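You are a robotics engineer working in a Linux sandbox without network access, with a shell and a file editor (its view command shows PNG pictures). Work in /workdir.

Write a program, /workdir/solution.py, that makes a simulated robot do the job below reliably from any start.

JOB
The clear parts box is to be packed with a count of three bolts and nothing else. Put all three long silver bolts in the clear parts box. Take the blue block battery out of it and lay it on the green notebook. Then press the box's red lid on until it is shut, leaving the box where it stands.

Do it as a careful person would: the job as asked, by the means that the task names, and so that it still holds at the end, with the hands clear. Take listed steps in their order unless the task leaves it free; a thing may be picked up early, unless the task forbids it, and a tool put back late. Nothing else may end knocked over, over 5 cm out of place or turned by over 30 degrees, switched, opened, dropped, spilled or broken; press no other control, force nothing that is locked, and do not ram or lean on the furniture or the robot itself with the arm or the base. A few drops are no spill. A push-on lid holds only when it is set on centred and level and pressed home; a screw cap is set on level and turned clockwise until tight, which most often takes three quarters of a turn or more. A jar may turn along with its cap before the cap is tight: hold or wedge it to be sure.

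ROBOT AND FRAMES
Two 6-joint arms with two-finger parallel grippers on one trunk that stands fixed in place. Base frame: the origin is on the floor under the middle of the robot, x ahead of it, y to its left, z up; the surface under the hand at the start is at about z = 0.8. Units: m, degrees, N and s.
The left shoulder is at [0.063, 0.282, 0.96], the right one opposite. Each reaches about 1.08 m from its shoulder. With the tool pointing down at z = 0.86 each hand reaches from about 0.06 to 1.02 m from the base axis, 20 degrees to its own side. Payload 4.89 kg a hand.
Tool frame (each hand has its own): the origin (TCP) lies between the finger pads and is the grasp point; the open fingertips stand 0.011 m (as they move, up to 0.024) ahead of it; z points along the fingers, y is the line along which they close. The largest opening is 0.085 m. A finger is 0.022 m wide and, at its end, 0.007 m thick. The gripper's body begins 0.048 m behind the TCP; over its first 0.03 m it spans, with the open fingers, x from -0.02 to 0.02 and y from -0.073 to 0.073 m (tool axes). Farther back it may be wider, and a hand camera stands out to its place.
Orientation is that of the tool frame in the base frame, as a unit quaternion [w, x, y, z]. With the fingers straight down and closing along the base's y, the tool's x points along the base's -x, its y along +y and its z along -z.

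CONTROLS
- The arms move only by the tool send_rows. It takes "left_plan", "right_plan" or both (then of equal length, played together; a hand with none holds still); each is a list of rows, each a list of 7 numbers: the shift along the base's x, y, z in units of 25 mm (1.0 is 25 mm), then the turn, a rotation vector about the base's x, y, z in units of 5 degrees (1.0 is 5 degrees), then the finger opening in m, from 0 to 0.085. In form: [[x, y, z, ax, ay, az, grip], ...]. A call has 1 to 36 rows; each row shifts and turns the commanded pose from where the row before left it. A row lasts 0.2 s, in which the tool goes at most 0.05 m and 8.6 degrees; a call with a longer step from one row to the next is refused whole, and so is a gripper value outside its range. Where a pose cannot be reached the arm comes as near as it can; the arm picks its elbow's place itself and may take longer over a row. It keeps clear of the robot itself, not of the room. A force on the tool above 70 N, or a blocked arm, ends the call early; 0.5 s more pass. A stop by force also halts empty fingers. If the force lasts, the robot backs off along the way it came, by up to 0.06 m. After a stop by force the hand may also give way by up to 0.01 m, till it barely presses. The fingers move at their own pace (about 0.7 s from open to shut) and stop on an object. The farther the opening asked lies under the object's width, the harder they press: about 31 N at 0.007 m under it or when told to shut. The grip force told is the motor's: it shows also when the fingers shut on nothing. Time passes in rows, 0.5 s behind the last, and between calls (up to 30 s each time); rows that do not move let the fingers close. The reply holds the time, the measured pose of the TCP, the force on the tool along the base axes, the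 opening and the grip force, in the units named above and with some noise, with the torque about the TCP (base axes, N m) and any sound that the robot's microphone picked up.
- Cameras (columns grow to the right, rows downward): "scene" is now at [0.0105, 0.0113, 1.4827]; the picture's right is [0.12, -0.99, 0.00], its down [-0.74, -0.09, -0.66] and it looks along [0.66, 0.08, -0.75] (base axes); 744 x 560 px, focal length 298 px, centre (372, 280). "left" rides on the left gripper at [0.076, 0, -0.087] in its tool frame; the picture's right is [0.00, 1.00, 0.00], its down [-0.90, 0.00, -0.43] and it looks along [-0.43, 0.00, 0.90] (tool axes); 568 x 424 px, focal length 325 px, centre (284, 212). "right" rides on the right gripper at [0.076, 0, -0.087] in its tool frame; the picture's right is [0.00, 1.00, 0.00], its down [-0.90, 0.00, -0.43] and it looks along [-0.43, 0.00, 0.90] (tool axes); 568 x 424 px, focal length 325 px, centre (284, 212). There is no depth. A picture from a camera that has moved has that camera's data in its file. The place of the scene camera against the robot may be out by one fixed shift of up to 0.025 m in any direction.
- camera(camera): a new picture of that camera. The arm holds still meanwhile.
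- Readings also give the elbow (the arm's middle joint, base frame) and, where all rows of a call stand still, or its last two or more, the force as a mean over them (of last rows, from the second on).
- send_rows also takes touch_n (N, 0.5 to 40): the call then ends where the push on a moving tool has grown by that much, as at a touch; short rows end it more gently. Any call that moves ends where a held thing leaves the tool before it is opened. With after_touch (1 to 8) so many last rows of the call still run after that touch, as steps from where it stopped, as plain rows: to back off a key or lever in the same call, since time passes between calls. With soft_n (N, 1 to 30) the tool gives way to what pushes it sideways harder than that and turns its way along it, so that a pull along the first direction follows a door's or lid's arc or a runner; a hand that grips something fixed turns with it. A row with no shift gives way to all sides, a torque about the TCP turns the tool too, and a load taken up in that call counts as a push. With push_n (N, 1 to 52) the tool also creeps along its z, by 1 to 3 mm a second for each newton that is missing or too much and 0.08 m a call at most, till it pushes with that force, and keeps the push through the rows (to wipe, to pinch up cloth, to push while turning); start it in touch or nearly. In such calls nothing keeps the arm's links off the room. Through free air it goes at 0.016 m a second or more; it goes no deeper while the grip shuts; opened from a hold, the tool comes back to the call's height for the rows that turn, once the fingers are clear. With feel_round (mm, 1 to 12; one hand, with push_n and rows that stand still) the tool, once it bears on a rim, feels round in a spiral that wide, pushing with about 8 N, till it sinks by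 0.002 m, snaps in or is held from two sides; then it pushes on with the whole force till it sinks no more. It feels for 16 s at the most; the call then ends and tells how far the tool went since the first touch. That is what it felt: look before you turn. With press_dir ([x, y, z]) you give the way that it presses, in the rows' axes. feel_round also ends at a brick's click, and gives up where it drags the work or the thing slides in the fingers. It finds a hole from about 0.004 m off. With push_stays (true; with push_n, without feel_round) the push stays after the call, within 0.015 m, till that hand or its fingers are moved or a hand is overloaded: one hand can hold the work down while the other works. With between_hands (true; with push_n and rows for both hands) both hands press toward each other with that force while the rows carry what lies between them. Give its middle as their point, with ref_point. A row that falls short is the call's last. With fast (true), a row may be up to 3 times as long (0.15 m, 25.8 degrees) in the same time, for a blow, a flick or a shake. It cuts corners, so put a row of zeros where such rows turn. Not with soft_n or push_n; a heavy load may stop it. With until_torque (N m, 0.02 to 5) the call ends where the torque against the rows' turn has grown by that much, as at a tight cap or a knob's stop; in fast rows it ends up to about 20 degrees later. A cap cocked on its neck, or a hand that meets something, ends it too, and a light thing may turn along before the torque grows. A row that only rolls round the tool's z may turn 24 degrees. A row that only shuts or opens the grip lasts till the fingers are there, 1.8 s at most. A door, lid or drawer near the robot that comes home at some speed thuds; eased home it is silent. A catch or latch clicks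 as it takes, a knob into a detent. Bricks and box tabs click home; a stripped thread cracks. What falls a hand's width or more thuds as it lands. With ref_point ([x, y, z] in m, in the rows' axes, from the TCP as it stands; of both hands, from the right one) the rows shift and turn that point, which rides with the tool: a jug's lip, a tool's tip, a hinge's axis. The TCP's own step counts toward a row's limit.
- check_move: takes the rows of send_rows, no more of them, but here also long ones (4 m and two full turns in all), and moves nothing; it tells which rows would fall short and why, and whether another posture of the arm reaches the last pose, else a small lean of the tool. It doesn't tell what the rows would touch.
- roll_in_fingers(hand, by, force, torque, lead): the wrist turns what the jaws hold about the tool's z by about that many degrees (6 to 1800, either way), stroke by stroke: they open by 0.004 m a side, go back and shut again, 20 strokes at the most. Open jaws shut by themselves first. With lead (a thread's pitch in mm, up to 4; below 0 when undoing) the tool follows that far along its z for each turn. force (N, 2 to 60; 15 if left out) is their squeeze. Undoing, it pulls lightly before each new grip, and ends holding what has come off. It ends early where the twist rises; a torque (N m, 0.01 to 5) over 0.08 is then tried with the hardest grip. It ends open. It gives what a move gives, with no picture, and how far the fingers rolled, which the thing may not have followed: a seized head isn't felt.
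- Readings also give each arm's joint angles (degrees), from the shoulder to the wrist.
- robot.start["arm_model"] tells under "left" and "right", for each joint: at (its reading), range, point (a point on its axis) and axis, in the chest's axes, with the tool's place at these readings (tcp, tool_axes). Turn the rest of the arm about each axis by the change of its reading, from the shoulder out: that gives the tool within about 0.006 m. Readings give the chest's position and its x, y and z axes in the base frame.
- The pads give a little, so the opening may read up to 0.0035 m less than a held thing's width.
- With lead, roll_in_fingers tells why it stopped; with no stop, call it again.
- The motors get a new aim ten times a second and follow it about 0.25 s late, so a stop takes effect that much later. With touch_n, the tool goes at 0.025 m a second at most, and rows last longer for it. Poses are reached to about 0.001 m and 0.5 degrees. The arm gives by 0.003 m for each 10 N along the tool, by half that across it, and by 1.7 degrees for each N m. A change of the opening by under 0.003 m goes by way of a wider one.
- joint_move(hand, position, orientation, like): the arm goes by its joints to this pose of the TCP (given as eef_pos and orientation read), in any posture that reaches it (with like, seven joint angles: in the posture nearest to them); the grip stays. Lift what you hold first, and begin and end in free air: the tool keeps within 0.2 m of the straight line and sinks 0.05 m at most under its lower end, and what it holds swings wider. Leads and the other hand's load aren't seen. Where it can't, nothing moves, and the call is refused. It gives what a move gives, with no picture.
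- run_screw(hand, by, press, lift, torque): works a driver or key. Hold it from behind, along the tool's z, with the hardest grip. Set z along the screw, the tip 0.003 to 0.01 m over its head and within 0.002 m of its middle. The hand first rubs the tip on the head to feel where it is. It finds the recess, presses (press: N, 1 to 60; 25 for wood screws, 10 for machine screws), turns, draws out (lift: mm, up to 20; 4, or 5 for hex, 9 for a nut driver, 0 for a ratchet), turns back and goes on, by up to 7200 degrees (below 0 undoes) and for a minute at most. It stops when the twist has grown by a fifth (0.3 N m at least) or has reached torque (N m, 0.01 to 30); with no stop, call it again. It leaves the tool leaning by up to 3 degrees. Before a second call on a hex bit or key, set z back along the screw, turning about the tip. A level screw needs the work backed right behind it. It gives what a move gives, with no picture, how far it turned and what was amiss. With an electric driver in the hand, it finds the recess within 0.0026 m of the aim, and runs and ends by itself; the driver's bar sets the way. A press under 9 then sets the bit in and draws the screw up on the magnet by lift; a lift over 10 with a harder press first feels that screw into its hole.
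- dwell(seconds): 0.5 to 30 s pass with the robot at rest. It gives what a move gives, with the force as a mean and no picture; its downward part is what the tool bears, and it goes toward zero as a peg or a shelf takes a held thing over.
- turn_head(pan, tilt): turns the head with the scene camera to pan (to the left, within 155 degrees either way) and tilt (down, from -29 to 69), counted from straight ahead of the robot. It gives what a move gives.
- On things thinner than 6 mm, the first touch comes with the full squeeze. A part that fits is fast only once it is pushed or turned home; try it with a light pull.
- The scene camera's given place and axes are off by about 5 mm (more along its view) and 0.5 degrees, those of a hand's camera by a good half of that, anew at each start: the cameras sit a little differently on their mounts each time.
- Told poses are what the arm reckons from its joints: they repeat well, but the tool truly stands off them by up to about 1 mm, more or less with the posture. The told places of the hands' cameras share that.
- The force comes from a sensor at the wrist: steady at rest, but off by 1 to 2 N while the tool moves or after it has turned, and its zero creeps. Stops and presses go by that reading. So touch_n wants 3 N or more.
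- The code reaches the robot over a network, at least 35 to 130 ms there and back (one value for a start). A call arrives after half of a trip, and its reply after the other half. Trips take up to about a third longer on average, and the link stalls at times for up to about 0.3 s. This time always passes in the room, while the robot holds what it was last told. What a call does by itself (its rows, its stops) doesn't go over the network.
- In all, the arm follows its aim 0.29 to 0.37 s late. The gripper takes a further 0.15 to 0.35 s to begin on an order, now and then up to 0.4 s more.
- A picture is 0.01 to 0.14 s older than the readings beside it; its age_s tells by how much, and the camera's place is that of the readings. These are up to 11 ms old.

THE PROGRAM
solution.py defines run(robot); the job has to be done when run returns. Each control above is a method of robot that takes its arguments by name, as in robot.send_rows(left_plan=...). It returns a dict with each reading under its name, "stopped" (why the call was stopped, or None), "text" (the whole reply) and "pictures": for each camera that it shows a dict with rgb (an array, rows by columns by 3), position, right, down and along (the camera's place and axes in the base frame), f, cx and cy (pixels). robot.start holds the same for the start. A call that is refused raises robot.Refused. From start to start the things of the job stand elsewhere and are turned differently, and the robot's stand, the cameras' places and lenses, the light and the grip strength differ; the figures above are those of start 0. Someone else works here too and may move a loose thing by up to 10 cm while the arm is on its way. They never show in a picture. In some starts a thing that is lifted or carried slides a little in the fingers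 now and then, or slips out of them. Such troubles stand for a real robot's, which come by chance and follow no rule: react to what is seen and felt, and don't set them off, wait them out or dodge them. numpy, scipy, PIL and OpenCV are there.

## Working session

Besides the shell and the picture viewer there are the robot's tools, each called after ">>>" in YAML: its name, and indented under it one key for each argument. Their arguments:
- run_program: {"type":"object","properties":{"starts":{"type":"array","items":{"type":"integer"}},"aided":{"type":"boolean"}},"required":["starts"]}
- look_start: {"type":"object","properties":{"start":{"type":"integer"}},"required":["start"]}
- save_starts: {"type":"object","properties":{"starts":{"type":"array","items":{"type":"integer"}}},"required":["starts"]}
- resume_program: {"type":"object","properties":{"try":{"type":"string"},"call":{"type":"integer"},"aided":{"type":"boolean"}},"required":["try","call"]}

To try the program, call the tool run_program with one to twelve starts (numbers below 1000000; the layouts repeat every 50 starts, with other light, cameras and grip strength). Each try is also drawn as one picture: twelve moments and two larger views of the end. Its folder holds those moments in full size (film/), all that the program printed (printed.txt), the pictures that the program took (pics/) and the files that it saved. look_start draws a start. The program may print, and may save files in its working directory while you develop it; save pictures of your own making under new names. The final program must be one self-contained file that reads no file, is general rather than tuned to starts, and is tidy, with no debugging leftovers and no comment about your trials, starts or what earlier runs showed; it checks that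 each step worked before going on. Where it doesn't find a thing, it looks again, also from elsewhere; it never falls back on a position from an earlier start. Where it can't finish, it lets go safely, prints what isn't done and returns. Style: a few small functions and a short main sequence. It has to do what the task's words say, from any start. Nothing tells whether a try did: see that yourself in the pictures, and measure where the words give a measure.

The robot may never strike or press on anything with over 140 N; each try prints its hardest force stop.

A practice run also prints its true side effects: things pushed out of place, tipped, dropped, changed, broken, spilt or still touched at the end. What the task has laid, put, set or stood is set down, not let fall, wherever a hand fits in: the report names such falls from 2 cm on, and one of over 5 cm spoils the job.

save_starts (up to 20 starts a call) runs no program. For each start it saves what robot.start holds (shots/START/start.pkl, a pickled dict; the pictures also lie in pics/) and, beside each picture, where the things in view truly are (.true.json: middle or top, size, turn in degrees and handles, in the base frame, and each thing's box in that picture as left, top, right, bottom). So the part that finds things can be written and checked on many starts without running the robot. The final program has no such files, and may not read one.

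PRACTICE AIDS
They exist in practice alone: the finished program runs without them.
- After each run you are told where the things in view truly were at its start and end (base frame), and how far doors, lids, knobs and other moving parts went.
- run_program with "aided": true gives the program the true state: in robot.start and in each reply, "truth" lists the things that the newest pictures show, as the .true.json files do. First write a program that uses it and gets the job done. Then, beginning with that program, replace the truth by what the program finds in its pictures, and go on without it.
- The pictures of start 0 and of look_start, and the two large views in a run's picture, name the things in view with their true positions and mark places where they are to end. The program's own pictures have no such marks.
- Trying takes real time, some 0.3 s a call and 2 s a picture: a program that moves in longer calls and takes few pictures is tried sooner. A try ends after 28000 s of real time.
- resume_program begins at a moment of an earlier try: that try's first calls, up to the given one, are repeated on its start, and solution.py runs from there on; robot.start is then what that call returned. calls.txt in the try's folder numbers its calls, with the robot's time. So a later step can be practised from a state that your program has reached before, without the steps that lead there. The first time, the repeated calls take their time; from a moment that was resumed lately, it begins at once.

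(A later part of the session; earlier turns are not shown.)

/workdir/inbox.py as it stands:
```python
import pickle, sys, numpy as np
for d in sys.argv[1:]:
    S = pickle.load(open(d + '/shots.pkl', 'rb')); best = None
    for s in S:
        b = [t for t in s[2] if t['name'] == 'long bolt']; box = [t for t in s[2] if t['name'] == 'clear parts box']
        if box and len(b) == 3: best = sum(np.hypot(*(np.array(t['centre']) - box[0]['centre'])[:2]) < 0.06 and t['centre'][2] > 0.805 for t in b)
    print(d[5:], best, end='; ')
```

>>> run_program:
  starts: [86,136,82,132,87,137,185,84]
  aided: true

```text
start 86: the program ran to its end; ended at 273 s after 194 calls; force stops 0; side effects: none; picture: runs/071_start86/film.png
truly, at the start (base frame, m): long bolt middle [0.69, 0.067, 0.817], turned 135.0 degrees; clear parts box middle [0.905, 0.156, 0.83], turned -135.0 degrees; long bolt middle [0.761, -0.004, 0.817], turned 135.0 degrees; long bolt middle [0.746, 0.124, 0.817], turned 135.0 degrees; block battery middle [0.88, 0.131, 0.828], turned -135.0 degrees; notebook middle [0.754, 0.059, 0.806], turned -135.0 degrees; lid middle [0.619, -0.18, 0.818], turned -135.0 degrees; hand brush middle [0.498, -0.133, 0.818], turned -132.0 degrees; pliers middle [0.674, -0.291, 0.808], turned -143.0 degrees; cross screwdriver middle [0.824, -0.145, 0.815], turned -131.0 degrees
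truly, at the end (base frame, m): clear parts box middle [0.907, 0.158, 0.83], turned -135.0 degrees; block battery middle [0.753, 0.059, 0.822], turned 10.0 degrees; notebook middle [0.754, 0.059, 0.806], turned -135.0 degrees; lid middle [0.907, 0.158, 0.859], turned -135.0 degrees; cross screwdriver middle [0.824, -0.145, 0.815], turned -131.0 degrees; insulating tape middle [0.679, -0.467, 0.809], turned -135.0 degrees; spare servo middle [0.962, -0.049, 0.821], turned -150.0 degrees
truly, parts that move: fan rotor turns from 0 (shut) to 360 (open) degrees: 0 at the start, 0 to 0 on the way, 0 at the end; top tool cabinet drawer slides from 0 (shut) to 315 (open) mm: 0 at the start, 0 to 0 on the way, 0 at the end; second tool cabinet drawer slides from 0 (shut) to 315 (open) mm: 0 at the start, 0 to 0 on the way, 0 at the end

start 136: the program ran to its end; ended at 266 s after 194 calls; force stops 0; side effects: none; picture: runs/071_start136/film.png
truly, at the start (base frame, m): long bolt middle [0.69, 0.067, 0.817], turned 135.0 degrees; clear parts box middle [0.905, 0.156, 0.83], turned -135.0 degrees; long bolt middle [0.761, -0.004, 0.817], turned 135.0 degrees; long bolt middle [0.746, 0.124, 0.817], turned 135.0 degrees; block battery middle [0.88, 0.131, 0.828], turned -135.0 degrees; notebook middle [0.754, 0.059, 0.806], turned -135.0 degrees; lid middle [0.619, -0.18, 0.818], turned -135.0 degrees; pliers middle [0.674, -0.291, 0.808], turned -143.0 degrees; hand brush middle [0.498, -0.133, 0.818], turned -132.0 degrees; insulating tape middle [0.679, -0.467, 0.809], turned -135.0 degrees; cross screwdriver middle [0.824, -0.145, 0.815], turned -131.0 degrees; black fan lead middle [0.836, -0.333, 0.802]
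truly, at the end (base frame, m): clear parts box middle [0.906, 0.157, 0.83], turned -135.0 degrees; block battery middle [0.754, 0.06, 0.822], turned 10.0 degrees; notebook middle [0.755, 0.059, 0.806], turned -135.0 degrees; lid middle [0.906, 0.157, 0.859], turned -135.0 degrees; cross screwdriver middle [0.824, -0.145, 0.815], turned -131.0 degrees; insulating tape middle [0.679, -0.467, 0.809], turned -135.0 degrees; spare servo middle [0.962, -0.049, 0.821], turned -150.0 degrees
truly, parts that move: fan rotor turns from 0 (shut) to 360 (open) degrees: 0 at the start, 0 to 0 on the way, 0 at the end; top tool cabinet drawer slides from 0 (shut) to 315 (open) mm: 0 at the start, 0 to 0 on the way, 0 at the end; second tool cabinet drawer slides from 0 (shut) to 315 (open) mm: 0 at the start, 0 to 0 on the way, 0 at the end

start 82: the program ran to its end; ended at 282 s after 194 calls; force stops 0; side effects: none; picture: runs/071_start82/film.png
truly, at the start (base frame, m): long bolt middle [0.67, 0.013, 0.817], turned 136.0 degrees; clear parts box middle [0.905, 0.156, 0.83], turned -135.0 degrees; long bolt middle [0.742, -0.056, 0.817], turned 136.0 degrees; long bolt middle [0.726, 0.071, 0.817], turned 136.0 degrees; block battery middle [0.88, 0.131, 0.828], turned -135.0 degrees; notebook middle [0.735, 0.006, 0.806], turned -134.0 degrees; lid middle [0.619, -0.18, 0.818], turned -135.0 degrees; hand brush middle [0.498, -0.133, 0.818], turned -132.0 degrees; pliers middle [0.673, -0.291, 0.808], turned -143.0 degrees
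truly, at the end (base frame, m): clear parts box middle [0.906, 0.156, 0.83], turned -135.0 degrees; block battery middle [0.733, 0.007, 0.822], turned 10.0 degrees; notebook middle [0.735, 0.006, 0.806], turned -134.0 degrees; lid middle [0.906, 0.156, 0.859], turned -135.0 degrees; cross screwdriver middle [0.824, -0.145, 0.815], turned -131.0 degrees; spare servo middle [0.962, -0.049, 0.821], turned -150.0 degrees; insulating tape middle [0.679, -0.467, 0.809], turned -135.0 degrees
truly, parts that move: fan rotor turns from 0 (shut) to 360 (open) degrees: 0 at the start, 0 to 0 on the way, 0 at the end; top tool cabinet drawer slides from 0 (shut) to 315 (open) mm: 0 at the start, 0 to 0 on the way, 0 at the end; second tool cabinet drawer slides from 0 (shut) to 315 (open) mm: 0 at the start, 0 to 0 on the way, 0 at the end

start 132: the program ran to its end; ended at 277 s after 194 calls; force stops 0; side effects: none; picture: runs/071_start132/film.png
truly, at the start (base frame, m): long bolt middle [0.67, 0.014, 0.817], turned 136.0 degrees; clear parts box middle [0.905, 0.156, 0.83], turned -135.0 degrees; long bolt middle [0.742, -0.056, 0.817], turned 136.0 degrees; long bolt middle [0.726, 0.071, 0.817], turned 136.0 degrees; block battery middle [0.88, 0.131, 0.828], turned -135.0 degrees; notebook middle [0.735, 0.007, 0.806], turned -134.0 degrees; lid middle [0.619, -0.18, 0.818], turned -135.0 degrees; pliers middle [0.674, -0.291, 0.808], turned -143.0 degrees; hand brush middle [0.498, -0.133, 0.818], turned -132.0 degrees; cross screwdriver middle [0.824, -0.145, 0.815], turned -131.0 degrees; insulating tape middle [0.679, -0.467, 0.809], turned -135.0 degrees; black fan lead middle [0.836, -0.333, 0.802]
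truly, at the end (base frame, m): clear parts box middle [0.905, 0.157, 0.83], turned -135.0 degrees; block battery middle [0.732, 0.007, 0.822], turned 10.0 degrees; notebook middle [0.735, 0.007, 0.806], turned -134.0 degrees; lid middle [0.905, 0.157, 0.859], turned -135.0 degrees; cross screwdriver middle [0.824, -0.145, 0.815], turned -131.0 degrees; insulating tape middle [0.679, -0.467, 0.809], turned -135.0 degrees; spare servo middle [0.962, -0.049, 0.821], turned -150.0 degrees
truly, parts that move: fan rotor turns from 0 (shut) to 360 (open) degrees: 0 at the start, 0 to 0 on the way, 0 at the end; top tool cabinet drawer slides from 0 (shut) to 315 (open) mm: 0 at the start, 0 to 0 on the way, 0 at the end; second tool cabinet drawer slides from 0 (shut) to 315 (open) mm: 0 at the start, 0 to 0 on the way, 0 at the end

start 87: the program ran to its end; ended at 307 s after 223 calls; force stops 0; side effects: none; picture: runs/071_start87/film.png
truly, at the start (base frame, m): long bolt middle [0.686, 0.094, 0.817], turned 129.0 degrees; clear parts box middle [0.94, 0.191, 0.83], turned -135.0 degrees; long bolt middle [0.749, 0.016, 0.817], turned 129.0 degrees; long bolt middle [0.748, 0.144, 0.817], turned 129.0 degrees; block battery middle [0.916, 0.166, 0.828], turned -135.0 degrees; notebook middle [0.75, 0.079, 0.806], turned -141.0 degrees; hand brush middle [0.533, -0.098, 0.818], turned -132.0 degrees; lid middle [0.654, -0.145, 0.818], turned -135.0 degrees; pliers middle [0.709, -0.256, 0.808], turned -143.0 degrees
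truly, at the end (base frame, m): clear parts box middle [0.94, 0.191, 0.83], turned -135.0 degrees; block battery middle [0.746, 0.079, 0.822], turned 10.0 degrees; notebook middle [0.75, 0.079, 0.806], turned -141.0 degrees; lid middle [0.94, 0.191, 0.859], turned -135.0 degrees; cross screwdriver middle [0.859, -0.11, 0.815], turned -131.0 degrees
truly, parts that move: fan rotor turns from 0 (shut) to 360 (open) degrees: 0 at the start, 0 to 0 on the way, 0 at the end; top tool cabinet drawer slides from 0 (shut) to 315 (open) mm: 0 at the start, 0 to 0 on the way, 0 at the end; second tool cabinet drawer slides from 0 (shut) to 315 (open) mm: 0 at the start, 0 to 0 on the way, 0 at the end; board socket slides from 0 (shut) to 0 (open) mm: -0 at the start, -0 to -0 on the way, -0 at the end; reset button slides from 0 (shut) to 1 (open) mm: -0 at the start, -0 to -0 on the way, -0 at the end
The battery slipped out of the fingers.
The battery slipped out of the fingers.

start 137: the program ran to its end; ended at 303 s after 218 calls; force stops 0; side effects: none; picture: runs/071_start137/film.png
truly, at the start (base frame, m): long bolt middle [0.686, 0.094, 0.817], turned 129.0 degrees; clear parts box middle [0.94, 0.191, 0.83], turned -135.0 degrees; long bolt middle [0.749, 0.016, 0.817], turned 129.0 degrees; long bolt middle [0.748, 0.145, 0.817], turned 129.0 degrees; block battery middle [0.916, 0.166, 0.828], turned -135.0 degrees; notebook middle [0.75, 0.079, 0.806], turned -141.0 degrees; hand brush middle [0.533, -0.098, 0.818], turned -132.0 degrees; lid middle [0.654, -0.145, 0.818], turned -135.0 degrees; pliers middle [0.709, -0.256, 0.808], turned -143.0 degrees
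truly, at the end (base frame, m): clear parts box middle [0.941, 0.191, 0.83], turned -135.0 degrees; block battery middle [0.747, 0.079, 0.822], turned 10.0 degrees; notebook middle [0.75, 0.08, 0.806], turned -141.0 degrees; lid middle [0.941, 0.191, 0.859], turned -135.0 degrees; cross screwdriver middle [0.859, -0.109, 0.815], turned -131.0 degrees
truly, parts that move: fan rotor turns from 0 (shut) to 360 (open) degrees: 0 at the start, 0 to 0 on the way, 0 at the end; top tool cabinet drawer slides from 0 (shut) to 315 (open) mm: 0 at the start, 0 to 0 on the way, 0 at the end; upper arm link turns from 15 (shut) to 165 (open) degrees: 42.8 at the start, 42.8 to 42.8 on the way, 42.8 at the end; second tool cabinet drawer slides from 0 (shut) to 315 (open) mm: 0 at the start, 0 to 0 on the way, 0 at the end; board socket slides from 0 (shut) to 0 (open) mm: -0 at the start, -0 to -0 on the way, -0 at the end
The fingers missed the bolt.

start 185: the program ran to its end; ended at 322 s after 342 calls; force stops 0; side effects: none; picture: runs/071_start185/film.png
truly, at the start (base frame, m): long bolt middle [0.901, -0.001, 0.817], turned -42.0 degrees; clear parts box middle [0.976, 0.156, 0.83], turned -135.0 degrees; long bolt middle [0.827, 0.066, 0.817], turned -42.0 degrees; long bolt middle [0.847, -0.06, 0.817], turned -42.0 degrees; block battery middle [0.951, 0.131, 0.828], turned -135.0 degrees; notebook middle [0.836, 0.004, 0.806], turned 48.0 degrees; hand brush middle [0.568, -0.133, 0.818], turned -132.0 degrees; lid middle [0.689, -0.18, 0.818], turned -135.0 degrees; pliers middle [0.744, -0.291, 0.808], turned -143.0 degrees
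truly, at the end (base frame, m): clear parts box middle [0.977, 0.155, 0.83], turned -135.0 degrees; block battery middle [0.838, 0.008, 0.822], turned -170.0 degrees; notebook middle [0.836, 0.004, 0.806], turned 48.0 degrees; lid middle [0.977, 0.155, 0.859], turned -135.0 degrees; cross screwdriver middle [0.894, -0.145, 0.815], turned -131.0 degrees; spare servo middle [1.032, -0.049, 0.821], turned -150.0 degrees
truly, parts that move: fan rotor turns from 0 (shut) to 360 (open) degrees: 0 at the start, 0 to 0 on the way, 0 at the end; top tool cabinet drawer slides from 0 (shut) to 315 (open) mm: 0 at the start, 0 to 0 on the way, 0 at the end; second tool cabinet drawer slides from 0 (shut) to 315 (open) mm: 0 at the start, 0 to 0 on the way, 0 at the end

start 84: the program ran to its end; ended at 299 s after 194 calls; force stops 0; side effects: none; picture: runs/071_start84/film.png
truly, at the start (base frame, m): long bolt middle [0.668, 0.023, 0.817], turned 153.0 degrees; clear parts box middle [0.905, 0.156, 0.83], turned -135.0 degrees; long bolt middle [0.757, -0.021, 0.817], turned 153.0 degrees; long bolt middle [0.704, 0.095, 0.817], turned 153.0 degrees; block battery middle [0.88, 0.131, 0.828], turned -135.0 degrees; notebook middle [0.732, 0.036, 0.806], turned -117.0 degrees; lid middle [0.619, -0.18, 0.818], turned -135.0 degrees; hand brush middle [0.498, -0.133, 0.818], turned -132.0 degrees; pliers middle [0.674, -0.291, 0.808], turned -143.0 degrees; cross screwdriver middle [0.824, -0.145, 0.815], turned -131.0 degrees
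truly, at the end (base frame, m): clear parts box middle [0.905, 0.155, 0.83], turned -135.0 degrees; block battery middle [0.727, 0.035, 0.822], turned 10.0 degrees; notebook middle [0.732, 0.036, 0.806], turned -117.0 degrees; lid middle [0.905, 0.155, 0.859], turned -135.0 degrees; cross screwdriver middle [0.824, -0.145, 0.815], turned -131.0 degrees; insulating tape middle [0.679, -0.467, 0.809], turned -135.0 degrees
truly, parts that move: fan rotor turns from 0 (shut) to 360 (open) degrees: 0 at the start, 0 to 0 on the way, 0 at the end; top tool cabinet drawer slides from 0 (shut) to 315 (open) mm: 0 at the start, 0 to 0 on the way, 0 at the end; second tool cabinet drawer slides from 0 (shut) to 315 (open) mm: 0 at the start, 0 to 0 on the way, 0 at the end; board socket slides from 0 (shut) to 0 (open) mm: -0 at the start, -0 to -0 on the way, -0 at the end
```

```bash
cd /workdir && python inbox.py runs/071*; echo; grep -H SLIP runs/071*/log.txt | sed -E 's/\|.*//; s/runs.071_start//; s/.log.txt: *//' | tr '\n' ';'; python miss2.py 071_start{86,136,82,132,87,137,185,84}
```

```text
071_start132 3; 071_start136 3; 071_start137 3; 071_start185 3; 071_start82 3; 071_start84 3; 071_start86 3; 071_start87 3; 
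87t163 move <732.9 75.6 889.6;87t190 move <742.0 103.4 873.9;== 071_start86
== 071_start136
== 071_start82
== 071_start132
== 071_start87
== 071_start137
#10 z817 box186 nb-35 yaw84 off1 lean0 op20 room48 dz0 0.0F[-0.0.0.] 
== 071_start185
== 071_start84
```

```bash
cd /workdir && awk 'length>120' core.py; cp core.py solution.py; wc -l solution.py; cat solution.py | sed -n 1,430p
```

```text
845 solution.py
"""Pack three bolts into the clear parts box, lay its battery on the notebook and press its lid shut.

Poses are 4 x 4 frames in the base frame. The left hand works; the right one only fetches a lid out of its reach.
"""
from itertools import product

import cv2
import numpy as np
from numpy.linalg import inv, norm
from scipy import ndimage
from scipy.optimize import least_squares
from scipy.spatial.transform import Rotation

TABLE = 0.8
TRAVEL = TABLE + 0.115  # height of the TCP at which the fingers, with a bolt in them, clear the box
PARKED = {"left": (0.5, 0.35, 1.15), "right": (0.35, -0.55, 1.1)}
OPEN = 0.085
BOLTS = 3
# Each body is a stack of rounded rectangles from the bottom up: length, width, corner radius, height.
BODIES = {
    "box": [(0.14, 0.07, 0.018, 0), (0.1625, 0.0908, 0.0265, 0.0595)],
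    "box's hollow": [(0.132, 0.062, 0.026, 0), (0.154, 0.082, 0.034, 0.0595)],
    "lid": [(0.1698, 0.0978, 0.03, 0.01), (0.1698, 0.0978, 0.03, 0.0235), (0.1668, 0.0948, 0.0285, 0.027)],
    "notebook": [(0.15, 0.21, 0.002, 0.013)],
    "standing battery": [(0.026, 0.0175, 0.002, 0), (0.026, 0.0175, 0.002, 0.044)],
    "flat battery": [(0.044, 0.026, 0.002, 0), (0.044, 0.026, 0.002, 0.0175)],
    "edgewise battery": [(0.044, 0.0175, 0.002, 0), (0.044, 0.0175, 0.002, 0.026)],
}
COLOURS = {"lid": (1, -1, 0), "notebook": (-1, 2, -1), "battery": (-1, 0, 1)}
BOX_FLOOR, RIM = 0.004, 0.0603
LID_MIDDLE = (0, 0, 0.023)
LID_RESTING = 0.0425  # height of the lid's tabs over the table when it is set on; pressed home it is 2 mm lower
# What a fit may change: x, y, z (mm), yaw, pitch, roll (degrees) of the thing, then of the camera on its mount.
ON_TABLE, ANY_POSE, MOUNT = [0, 1, 3], [0, 1, 2, 3, 4, 5], [6, 7, 8, 9, 10, 11]
STIFFNESS = np.repeat([0.05, 0.1, 0.5, 10], 3)


class Trouble(Exception):
    """A step cannot be finished."""


# Geometry

def pose(xyz=(0, 0, 0), yaw=0, pitch=0, roll=0):
    frame = np.eye(4)
    frame[:3, :3] = Rotation.from_euler("ZYX", [yaw, pitch, roll], degrees=True).as_matrix()
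    frame[:3, 3] = xyz
    return frame


def tool(xyz, heading=0, lean=0):
    """A hand pointing down with its camera opposite the heading; lean swings the fingertips toward the heading."""
    return pose(xyz, heading, 180 - lean)


def raised(frame, by):
    return pose((0, 0, by)) @ frame


def drawn_back(grip):
    return grip @ pose((0, 0, -0.065))


def place(frame, points):
    return np.asarray(points) @ frame[:3, :3].T + frame[:3, 3]


def apart(a, b):
    return norm((a - b)[:2, 3])


def yaw_of(frame, near=0):
    """The direction of the frame's x axis, or its reverse if that is closer to near."""
    return (np.degrees(np.arctan2(frame[1, 0], frame[0, 0])) - near + 90) % 180 - 90 + near


def tilt_of(frame):
    return np.degrees(np.arccos(min(abs(frame[2, 2]), 1)))


def outward(frame):
    """The same symmetric thing with its x axis pointing away from the robot."""
    return frame if frame[:2, 0] @ frame[:2, 3] > 0 else frame @ pose(yaw=180)


def heading_and_tilt(frame):
    """A hand's orientation in terms that can be interpolated without winding the wrist past its stop."""
    turn = Rotation.from_matrix(frame[:3, :3] * [-1, 1, -1])
    heading = (2 * np.degrees(np.arctan2(*turn.as_quat()[2:])) + 200) % 360 - 200
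    return np.r_[heading, (turn * Rotation.from_euler("z", -heading, degrees=True)).as_rotvec(degrees=True)]


def corners(body):
    angles = np.radians(np.add.outer([0, 90, 180, 270], np.linspace(0.01, 89.99, 7)).ravel())
    ways = np.c_[np.cos(angles), np.sin(angles)]
    return np.vstack([np.c_[np.sign(ways) * [length / 2 - radius, width / 2 - radius] + ways * radius, [z] * len(ways)]
                      for length, width, radius, z in body])


def beside(things, name, points, body=None):
    """How far points lie outside a thing's side wall (negative within it)."""
    x, y, z = place(inv(things[name]), points).T
    *sizes, heights = np.transpose(BODIES[body or name])
    length, width, radius = (np.interp(z, heights, size) for size in sizes)
    over = np.array([abs(x) - length / 2, abs(y) - width / 2]) + radius
    return norm(np.maximum(over, 0), axis=0) + np.minimum(over.max(0), 0) - radius


def top(things, name):
    return things[name][2, 3] + BODIES[name][-1][3]


def grounded(things, frame):
    """The frame moved down onto the surface under it."""
    for name in ("lid", "notebook"):
        if beside(things, name, frame[:3, 3]) < 0:
            return raised(frame, top(things, name) - frame[2, 3])
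    return raised(frame, TABLE + BOX_FLOOR * (beside(things, "box", frame[:3, 3]) < 0) - frame[2, 3])


def fingertips(opening):
    """The middle between the fingertips in the tool frame."""
    return pose((0, 0, np.interp(opening, [0, 0.02, 0.045, 0.065, OPEN], [0.024, 0.0236, 0.0215, 0.0175, 0.011])))


def pressing(point, heading=0, lean=16):
    """A hand that leans back for reach and bears on a point with the edge of its shut fingertips."""
    return tool(point, heading, lean) @ pose((-0.011, 0, 0)) @ inv(fingertips(0))


def finger(opening, side):
    """Points on one finger and its links, in the tool frame."""
    back = np.linspace(0, 0.1, 21)
    half = np.interp(back, [0.03, 0.042, 0.085, 0.09], [0.011, 0.02, 0.02, 0.038])
    outer = np.interp(back, [0.02, 0.037, 0.048, 0.087], [*(opening / 2 + np.array([0.008, 0.016, 0.031])), 0.068])
    points = [np.c_[x * half, side * (opening / 2 + y * (outer - opening / 2)), -back]
              for x, y in product((-1, 0, 1), (0, 0.5, 1))]
    return place(fingertips(opening), np.vstack(points))


def fingers(grip, opening):
    return place(grip, np.vstack([finger(opening, side) for side in (-1, 1)]))


def room(things, grip, opening):
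    """The least distance between the fingers and the things that stand around a grip."""
    points, gaps = fingers(grip, opening), [1]
    for name in ("box", "notebook", "lid"):
        side, above = beside(things, name, points), points[:, 2] - top(things, name)
        if name == "box" and beside(things, name, (grip @ fingertips(opening))[:3, 3]) < 0:
            side = -beside(things, name, points, "box's hollow")
        if above.min() < -0.003:
            gaps.append(np.maximum(side, above).min())
    return min(gaps)


# Seeing

class Picture:
    def __init__(self, shot, mount=np.eye(4)):
        self.rgb = np.float32(shot["rgb"])
        self.told = pose(shot["position"])
        self.told[:3, :3] = np.c_[shot["right"], shot["down"], shot["along"]]
        self.frame = self.told @ mount
        self.focal, self.middle = shot["f"], np.array([shot["cx"], shot["cy"]]) - 0.5
        pale = self.rgb.min(2)
        self.white = np.median(self.rgb[pale >= np.percentile(pale, 85)], axis=0)

    def project(self, points, shift=np.eye(4)):
        seen = place(inv(self.frame @ shift), points)
        return self.middle + self.focal * seen[..., :2] / np.maximum(seen[..., 2:], 0.01)

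    def sample(self, pixels):
        """Colours at a grid of pixels; NaN where the picture shows nothing."""
        return cv2.remap(self.rgb, np.float32(pixels), None, cv2.INTER_LINEAR, borderValue=[np.nan] * 3)

    def flat(self, plane, half, cell):
        """A true-to-scale view of a square on a plane, and the place of each of its cells."""
        steps = np.arange(-round(half / cell), round(half / cell) + 1) * cell
        points = place(plane, np.dstack(np.meshgrid(steps, steps, 0)))
        return self.sample(self.project(points)), points

    def tint(self, colours, name):
        """A value that is higher on the thing than around it. The clear box only dims a pale ground."""
        if name == "box":
            return np.where((colours > 0.5 * self.white).all(-1), -colours.sum(-1), np.nan)
        return np.maximum(colours @ np.float32(COLOURS[name.split()[-1]]), 0)


def match(picture, name, guess, half, cell):
    """Slide and turn a thing's outline around a guess: the share of it that lies on edges at best, and where."""
    shape = corners(BODIES[name])
    plane = pose((*guess[:2, 3], place(guess, shape)[:, 2].max()))
    size = int(1.6 * norm(shape, axis=1).max() / cell)
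    view, points = picture.flat(plane, half + size * cell, cell)
    down, right = np.nan_to_num(np.gradient(cv2.GaussianBlur(picture.tint(view, name), (3, 3), 1)))
    steep = np.hypot(down, right) + 3
    flux = -np.gradient(down / steep, axis=0) - np.gradient(right / steep, axis=1)
    eye, best = place(inv(plane), picture.frame[:3, 3]), (0, guess)
    for yaw in range(0, 180, 5):
        turned = pose(yaw=yaw) @ inv(plane) @ guess
        rays = place(turned, shape) - eye
        outline = cv2.convexHull(np.int32(np.round((eye - rays * eye[2] / rays[:, 2:])[:, :2] / cell + size)))
        kernel = np.zeros((2 * size + 1, 2 * size + 1), np.float32)
        cv2.fillConvexPoly(kernel, outline, 1 / cv2.arcLength(outline, True))
        _, score, _, (column, row) = cv2.minMaxLoc(cv2.filter2D(flux, -1, kernel)[size:-size, size:-size])
        if score > best[0]:
            best = score, pose(points[row + size, column + size]) @ turned
    return best


def best_match(picture, name, guesses, half, cell=0.004):
    return max((match(picture, name, guess, half, cell) for guess in guesses), key=lambda found: found[0])


def edges(picture, name, frame, reach):
    """Points on a thing's outline, their normals in the picture, the outermost edge along each, and how many show."""
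    shape = corners(BODIES[name])
    pixels = picture.project(place(frame, shape))
    hull = cv2.convexHull(np.float32(pixels), returnPoints=False).ravel()
    hull = np.r_[hull, hull[0]]
    sides = np.diff(pixels[hull], axis=0)
    way = np.r_[0, np.cumsum(norm(sides, axis=1))]
    stations = np.linspace(0, way[-1], 240, endpoint=False)
    points = np.transpose([np.interp(stations, way, axis) for axis in shape[hull].T])
    normals = (sides[:, ::-1] * [1, -1] / np.diff(way)[:, None])[np.digitize(stations, way) - 1]
    lines = picture.project(place(frame, points))[:, None] - normals[:, None] * np.arange(-reach, reach, 0.2)[:, None]
    rise = ndimage.gaussian_filter1d(picture.tint(picture.sample(lines), name), 4, order=1, truncate=2.5)
    shown = np.isfinite(rise[:, rise.shape[1] // 2])
    rise = np.nan_to_num(rise)
    peaks = (rise == ndimage.maximum_filter1d(rise, 11)) & (rise > np.maximum(0.4 * rise.max(1, keepdims=True), 0.8))
    found = shown & peaks.any(1)
    return points[found], normals[found], lines[found, peaks[found].argmax(1)], shown.sum()


def fit(pictures, name, frame, free, reaches=(16, 8, 4, 4)):
    """Pull a thing's outline onto the edges in the pictures: the share of it that then agrees, and its pose."""
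    def changes(values):
        change = np.zeros(12)
        change[free] = values
        return [pose(part[:3] / 1000, *part[3:]) for part in (change[:6], change[6:])]

    def misfits(values):
        thing, camera = changes(values)
        errors = [np.sum((picture.project(place(frame @ thing, points), camera) - found) * normals, 1)
                  for picture, (points, normals, found, _) in zip(pictures, outlines)]
        return np.r_[values * STIFFNESS[free], np.arcsinh(np.concatenate(errors) * 4 / reach)]

    for reach in reaches:
        outlines = [edges(picture, name, frame, reach) for picture in pictures]
        result = least_squares(misfits, np.zeros(len(free)), method="lm")
        thing, camera = changes(result.x)
        frame = frame @ thing
        for picture in pictures:
            picture.frame = picture.frame @ camera
    return np.sum(abs(result.fun[len(free):]) < 1.2) / sum(max(outline[3], 40) for outline in outlines), frame


def ridges(looks, axis):
    """From 0 to 1: how much each cell differs alike from both of its neighbours 4 cells away."""
    contrast = (looks - np.roll(looks, 4, axis)) * (looks - np.roll(looks, -4, axis))
    height = np.sqrt(np.maximum(contrast @ np.ones(3, np.float32), 0))
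    return height / (height + 0.08)


def both_ways(values, distance, axis):
    return np.array([np.roll(values, distance, axis), np.roll(values, -distance, axis)])


def bolt_scores(view, white):
    """For a millimetre grid: how well a grey shank fits along the rows, and how much it all looks like a bolt."""
    hidden = cv2.dilate(np.float32(np.isnan(view[..., 0])), np.ones((9, 9)))
    shade_and_hues = np.float32([[1 / 3] * 3, [2, -2, 0], [1.2, 1.2, -2.4]])
    view = np.log((np.nan_to_num(view) + 15) / (white + 15)) @ shade_and_hues.T
    looks = cv2.blur(view, (5, 1))
    along, across = ridges(looks, 0), ridges(cv2.blur(view, (1, 2)), 1)
    silver = along * (looks[..., 0] > -1) * (np.hypot(looks[..., 1], looks[..., 2]) < 0.4) * (1 - hidden)
    shank = (cv2.erode(cv2.dilate(silver, np.ones((3, 1))), np.ones((1, 33))) + cv2.blur(silver, (43, 3))) / 2
    head = both_ways(cv2.dilate(cv2.blur(across, (3, 7)), np.ones((3, 7))), 19, 1).max(0)
    lines = cv2.erode(cv2.dilate(np.maximum(along, hidden), np.ones((3, 1))), np.ones((1, 11)))
    too_long = both_ways(cv2.dilate(lines, np.ones((13, 1))), 31, 1).max(0)
    bristles = both_ways(cv2.blur(lines, (33, 7)), 12, 0).mean(0)
    letters = 1.8 * cv2.blur(across, (29, 13))
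    return shank, 0.7 * shank + 0.3 * head - 0.7 * np.max([too_long, bristles, letters], axis=0) ** 2


def find_bolts(picture, near, half):
    """Scores and poses of what looks like bolts within half of a place on the ground, the clearest first."""
    bars = []
    for yaw in range(0, 180, 4):
        view, points = picture.flat(raised(pose(near[:3, 3], yaw), 0.003), half + 0.04, 0.001)
        shank, score = bolt_scores(view, picture.white)
        peaks = (shank > 0.4) & (shank == cv2.dilate(shank, np.ones((5, 21))))
        bars += zip(shank[peaks], cv2.dilate(score, np.ones((3, 9)))[peaks], (pose(at, yaw) for at in points[peaks]))
    distinct = []
    for _, score, bar in sorted(bars, key=lambda found: -found[0]):
        if all(norm(place(inv(other), bar[:3, 3]) / [0.03, 0.006, 1]) > 1 for _, other in distinct):
            distinct.append((score, bar))
    return sorted((found for found in distinct if apart(found[1], near) < half), key=lambda found: -found[0])


# Moving

class Hand:
    def __init__(self, robot, side, reply):
        self.robot, self.side, self.reply = robot, side, reply
        self.opening, self.load, self.aloft = OPEN, None, True
        self.mount, self.misses, self.heard_snap = np.eye(4), [], False

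    def frame(self):
        frame = pose(self.reply[self.side + "_eef_pos"])
        frame[:3, :3] = Rotation.from_quat(np.roll(self.reply[self.side + "_orientation"], -1)).as_matrix()
        return frame

    def gap(self):
        return self.reply[self.side + "_finger_gap"]

    def holds(self):
        return self.opening == 0 and self.gap() > 0.002

    def rows(self, goals, step, turn_step):
        rows = []
        for a, b in zip([self.frame(), *goals], goals):
            shift, first, last = b[:3, 3] - a[:3, 3], heading_and_tilt(a), heading_and_tilt(b)
            count = int(max(norm(shift) / step, norm(last - first) / turn_step)) + 1
            way = np.linspace(first, last, count + 1)
            turns = Rotation.from_rotvec(way[:, 1:], degrees=True) * Rotation.from_euler("z", way[:, :1], degrees=True)
            rows += [np.r_[shift / count / 0.025, turn / 5, self.opening].tolist()
                     for turn in (turns[1:] * turns[:-1].inv()).as_rotvec(degrees=True)]
        return rows

    def reaches(self, goal, *further):
        rows = self.rows([*self.way(goal), *further], 1, 40)
        try:
            return "short" not in self.robot.check_move(**{self.side + "_plan": rows})["text"]
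        except self.robot.Refused:
            return False

    def send(self, rows, **options):
        self.reply = self.robot.send_rows(**{self.side + "_plan": rows}, **options)
        self.heard_snap |= "snap" in str(self.reply.get("heard"))

    def move(self, *goals, step=0.035, **options):
        """Go through the goals in straight lines; False if something stopped the hand."""
        rows, self.aloft = self.rows(goals, step, min(7, 400 * step)), "touch_n" not in options
        for first in range(0, len(rows), 36):
            self.send(rows[first:first + 36], **options)
            if self.reply["stopped"]:
                return False
        return norm((self.frame() - goals[-1])[:3, 3]) < 0.006

    def way(self, goal):
        return [raised(end, TRAVEL - end[2, 3]) for end in (self.frame(), goal) if end[2, 3] < TRAVEL] + [goal]

    def travel(self, goal):
        return self.move(*self.way(goal))

    def hover(self, goal):
        return self.travel(raised(goal, max(TRAVEL - goal[2, 3], 0.04)))

    def park(self):
        self.travel(tool(PARKED[self.side]))

    def feel(self, *goals, step=0.003, force=3):
        """Move gently; True if the hand touched something before the end."""
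        return not self.move(*goals, step=step, touch_n=force)

    def grip(self, *openings):
        for opening in openings:
            self.opening = min(opening, OPEN)
            self.send([[0] * 6 + [self.opening]])
        return self.gap()

    def seize(self, name, grip, least, stages=()):
        """Shut the fingers, gently by stages, if they have come near the grip; a miss if they hold too little."""
        if self.frame()[2, 3] < grip[2, 3] + 0.009 and self.grip(*stages, 0) > least:
            self.load = name
            return True
        print(f"The fingers missed the {name}.")
        self.misses.append(grip)
        return False

    def let_go(self):
        """Set down what is still held in the air, open the fingers and draw back; True if the load had slipped."""
        if self.aloft and self.holds():
            self.feel(raised(self.frame(), TABLE - self.frame()[2, 3]), step=0.005)
        slipped = self.load is not None and not self.holds()
        if slipped:
            print(f"The {self.load} slipped out of the fingers.")
        self.load, gap = None, self.gap()
        easing = [gap - 0.004, gap] if self.holds() and gap > 0.01 else []
        self.grip(*easing, gap + 0.008)
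        self.hover(self.frame())
        return slipped

    def look(self, blanked=(-1, 1)):
        """A picture from the hand's camera, with the fingers on the given sides blanked out."""
        picture = Picture(self.robot.camera(camera=self.side)["pictures"][self.side], self.mount)
        for side in blanked:
            outline = cv2.convexHull(np.int32(picture.project(place(self.frame(), finger(self.gap(), side)))))
            for thickness in (cv2.FILLED, 12):
                cv2.drawContours(picture.rgb, [outline], 0, [np.nan] * 3, thickness)
        return picture

    def view(self, near, height, heading=135):
        """Look down at a place from a height over the table, as steeply and as near to the heading as the arm can."""
        for slant, turn in product((0, 20, 35), (0, -25, -60, 45, -100, 90, -140, 180)):
            camera = tool((*near[:2, 3], TABLE), heading + turn, slant) @ pose((0, 0, -height), pitch=15)
            goal = camera @ pose((-0.076, 0, 0.087))
            if self.reaches(goal):
                self.opening = 0 if self.holds() else OPEN
                self.travel(goal)
                break
        return self.look()


def doubt(hand, things, grip, opening):
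    """Above zero for a grip that lacks room or has missed before."""
    missed = sum(apart(grip, miss) < 0.007 and abs(grip[:3, 0] @ miss[:3, 0]) > 0.9 for miss in hand.misses)
    return 0.01 * missed - min(round(room(things, grip, opening), 3), 0.002)


def in_reach(hand, grips):
    return ((grip, opening) for grip, opening in grips if hand.reaches(grip, drawn_back(grip)))


def choose_grip(hand, things, grips):
    """Of (grip, opening) pairs in order of preference, the least doubtful one in reach."""
    for choice in in_reach(hand, sorted(grips, key=lambda pair: doubt(hand, things, *pair))):
        return choice
```

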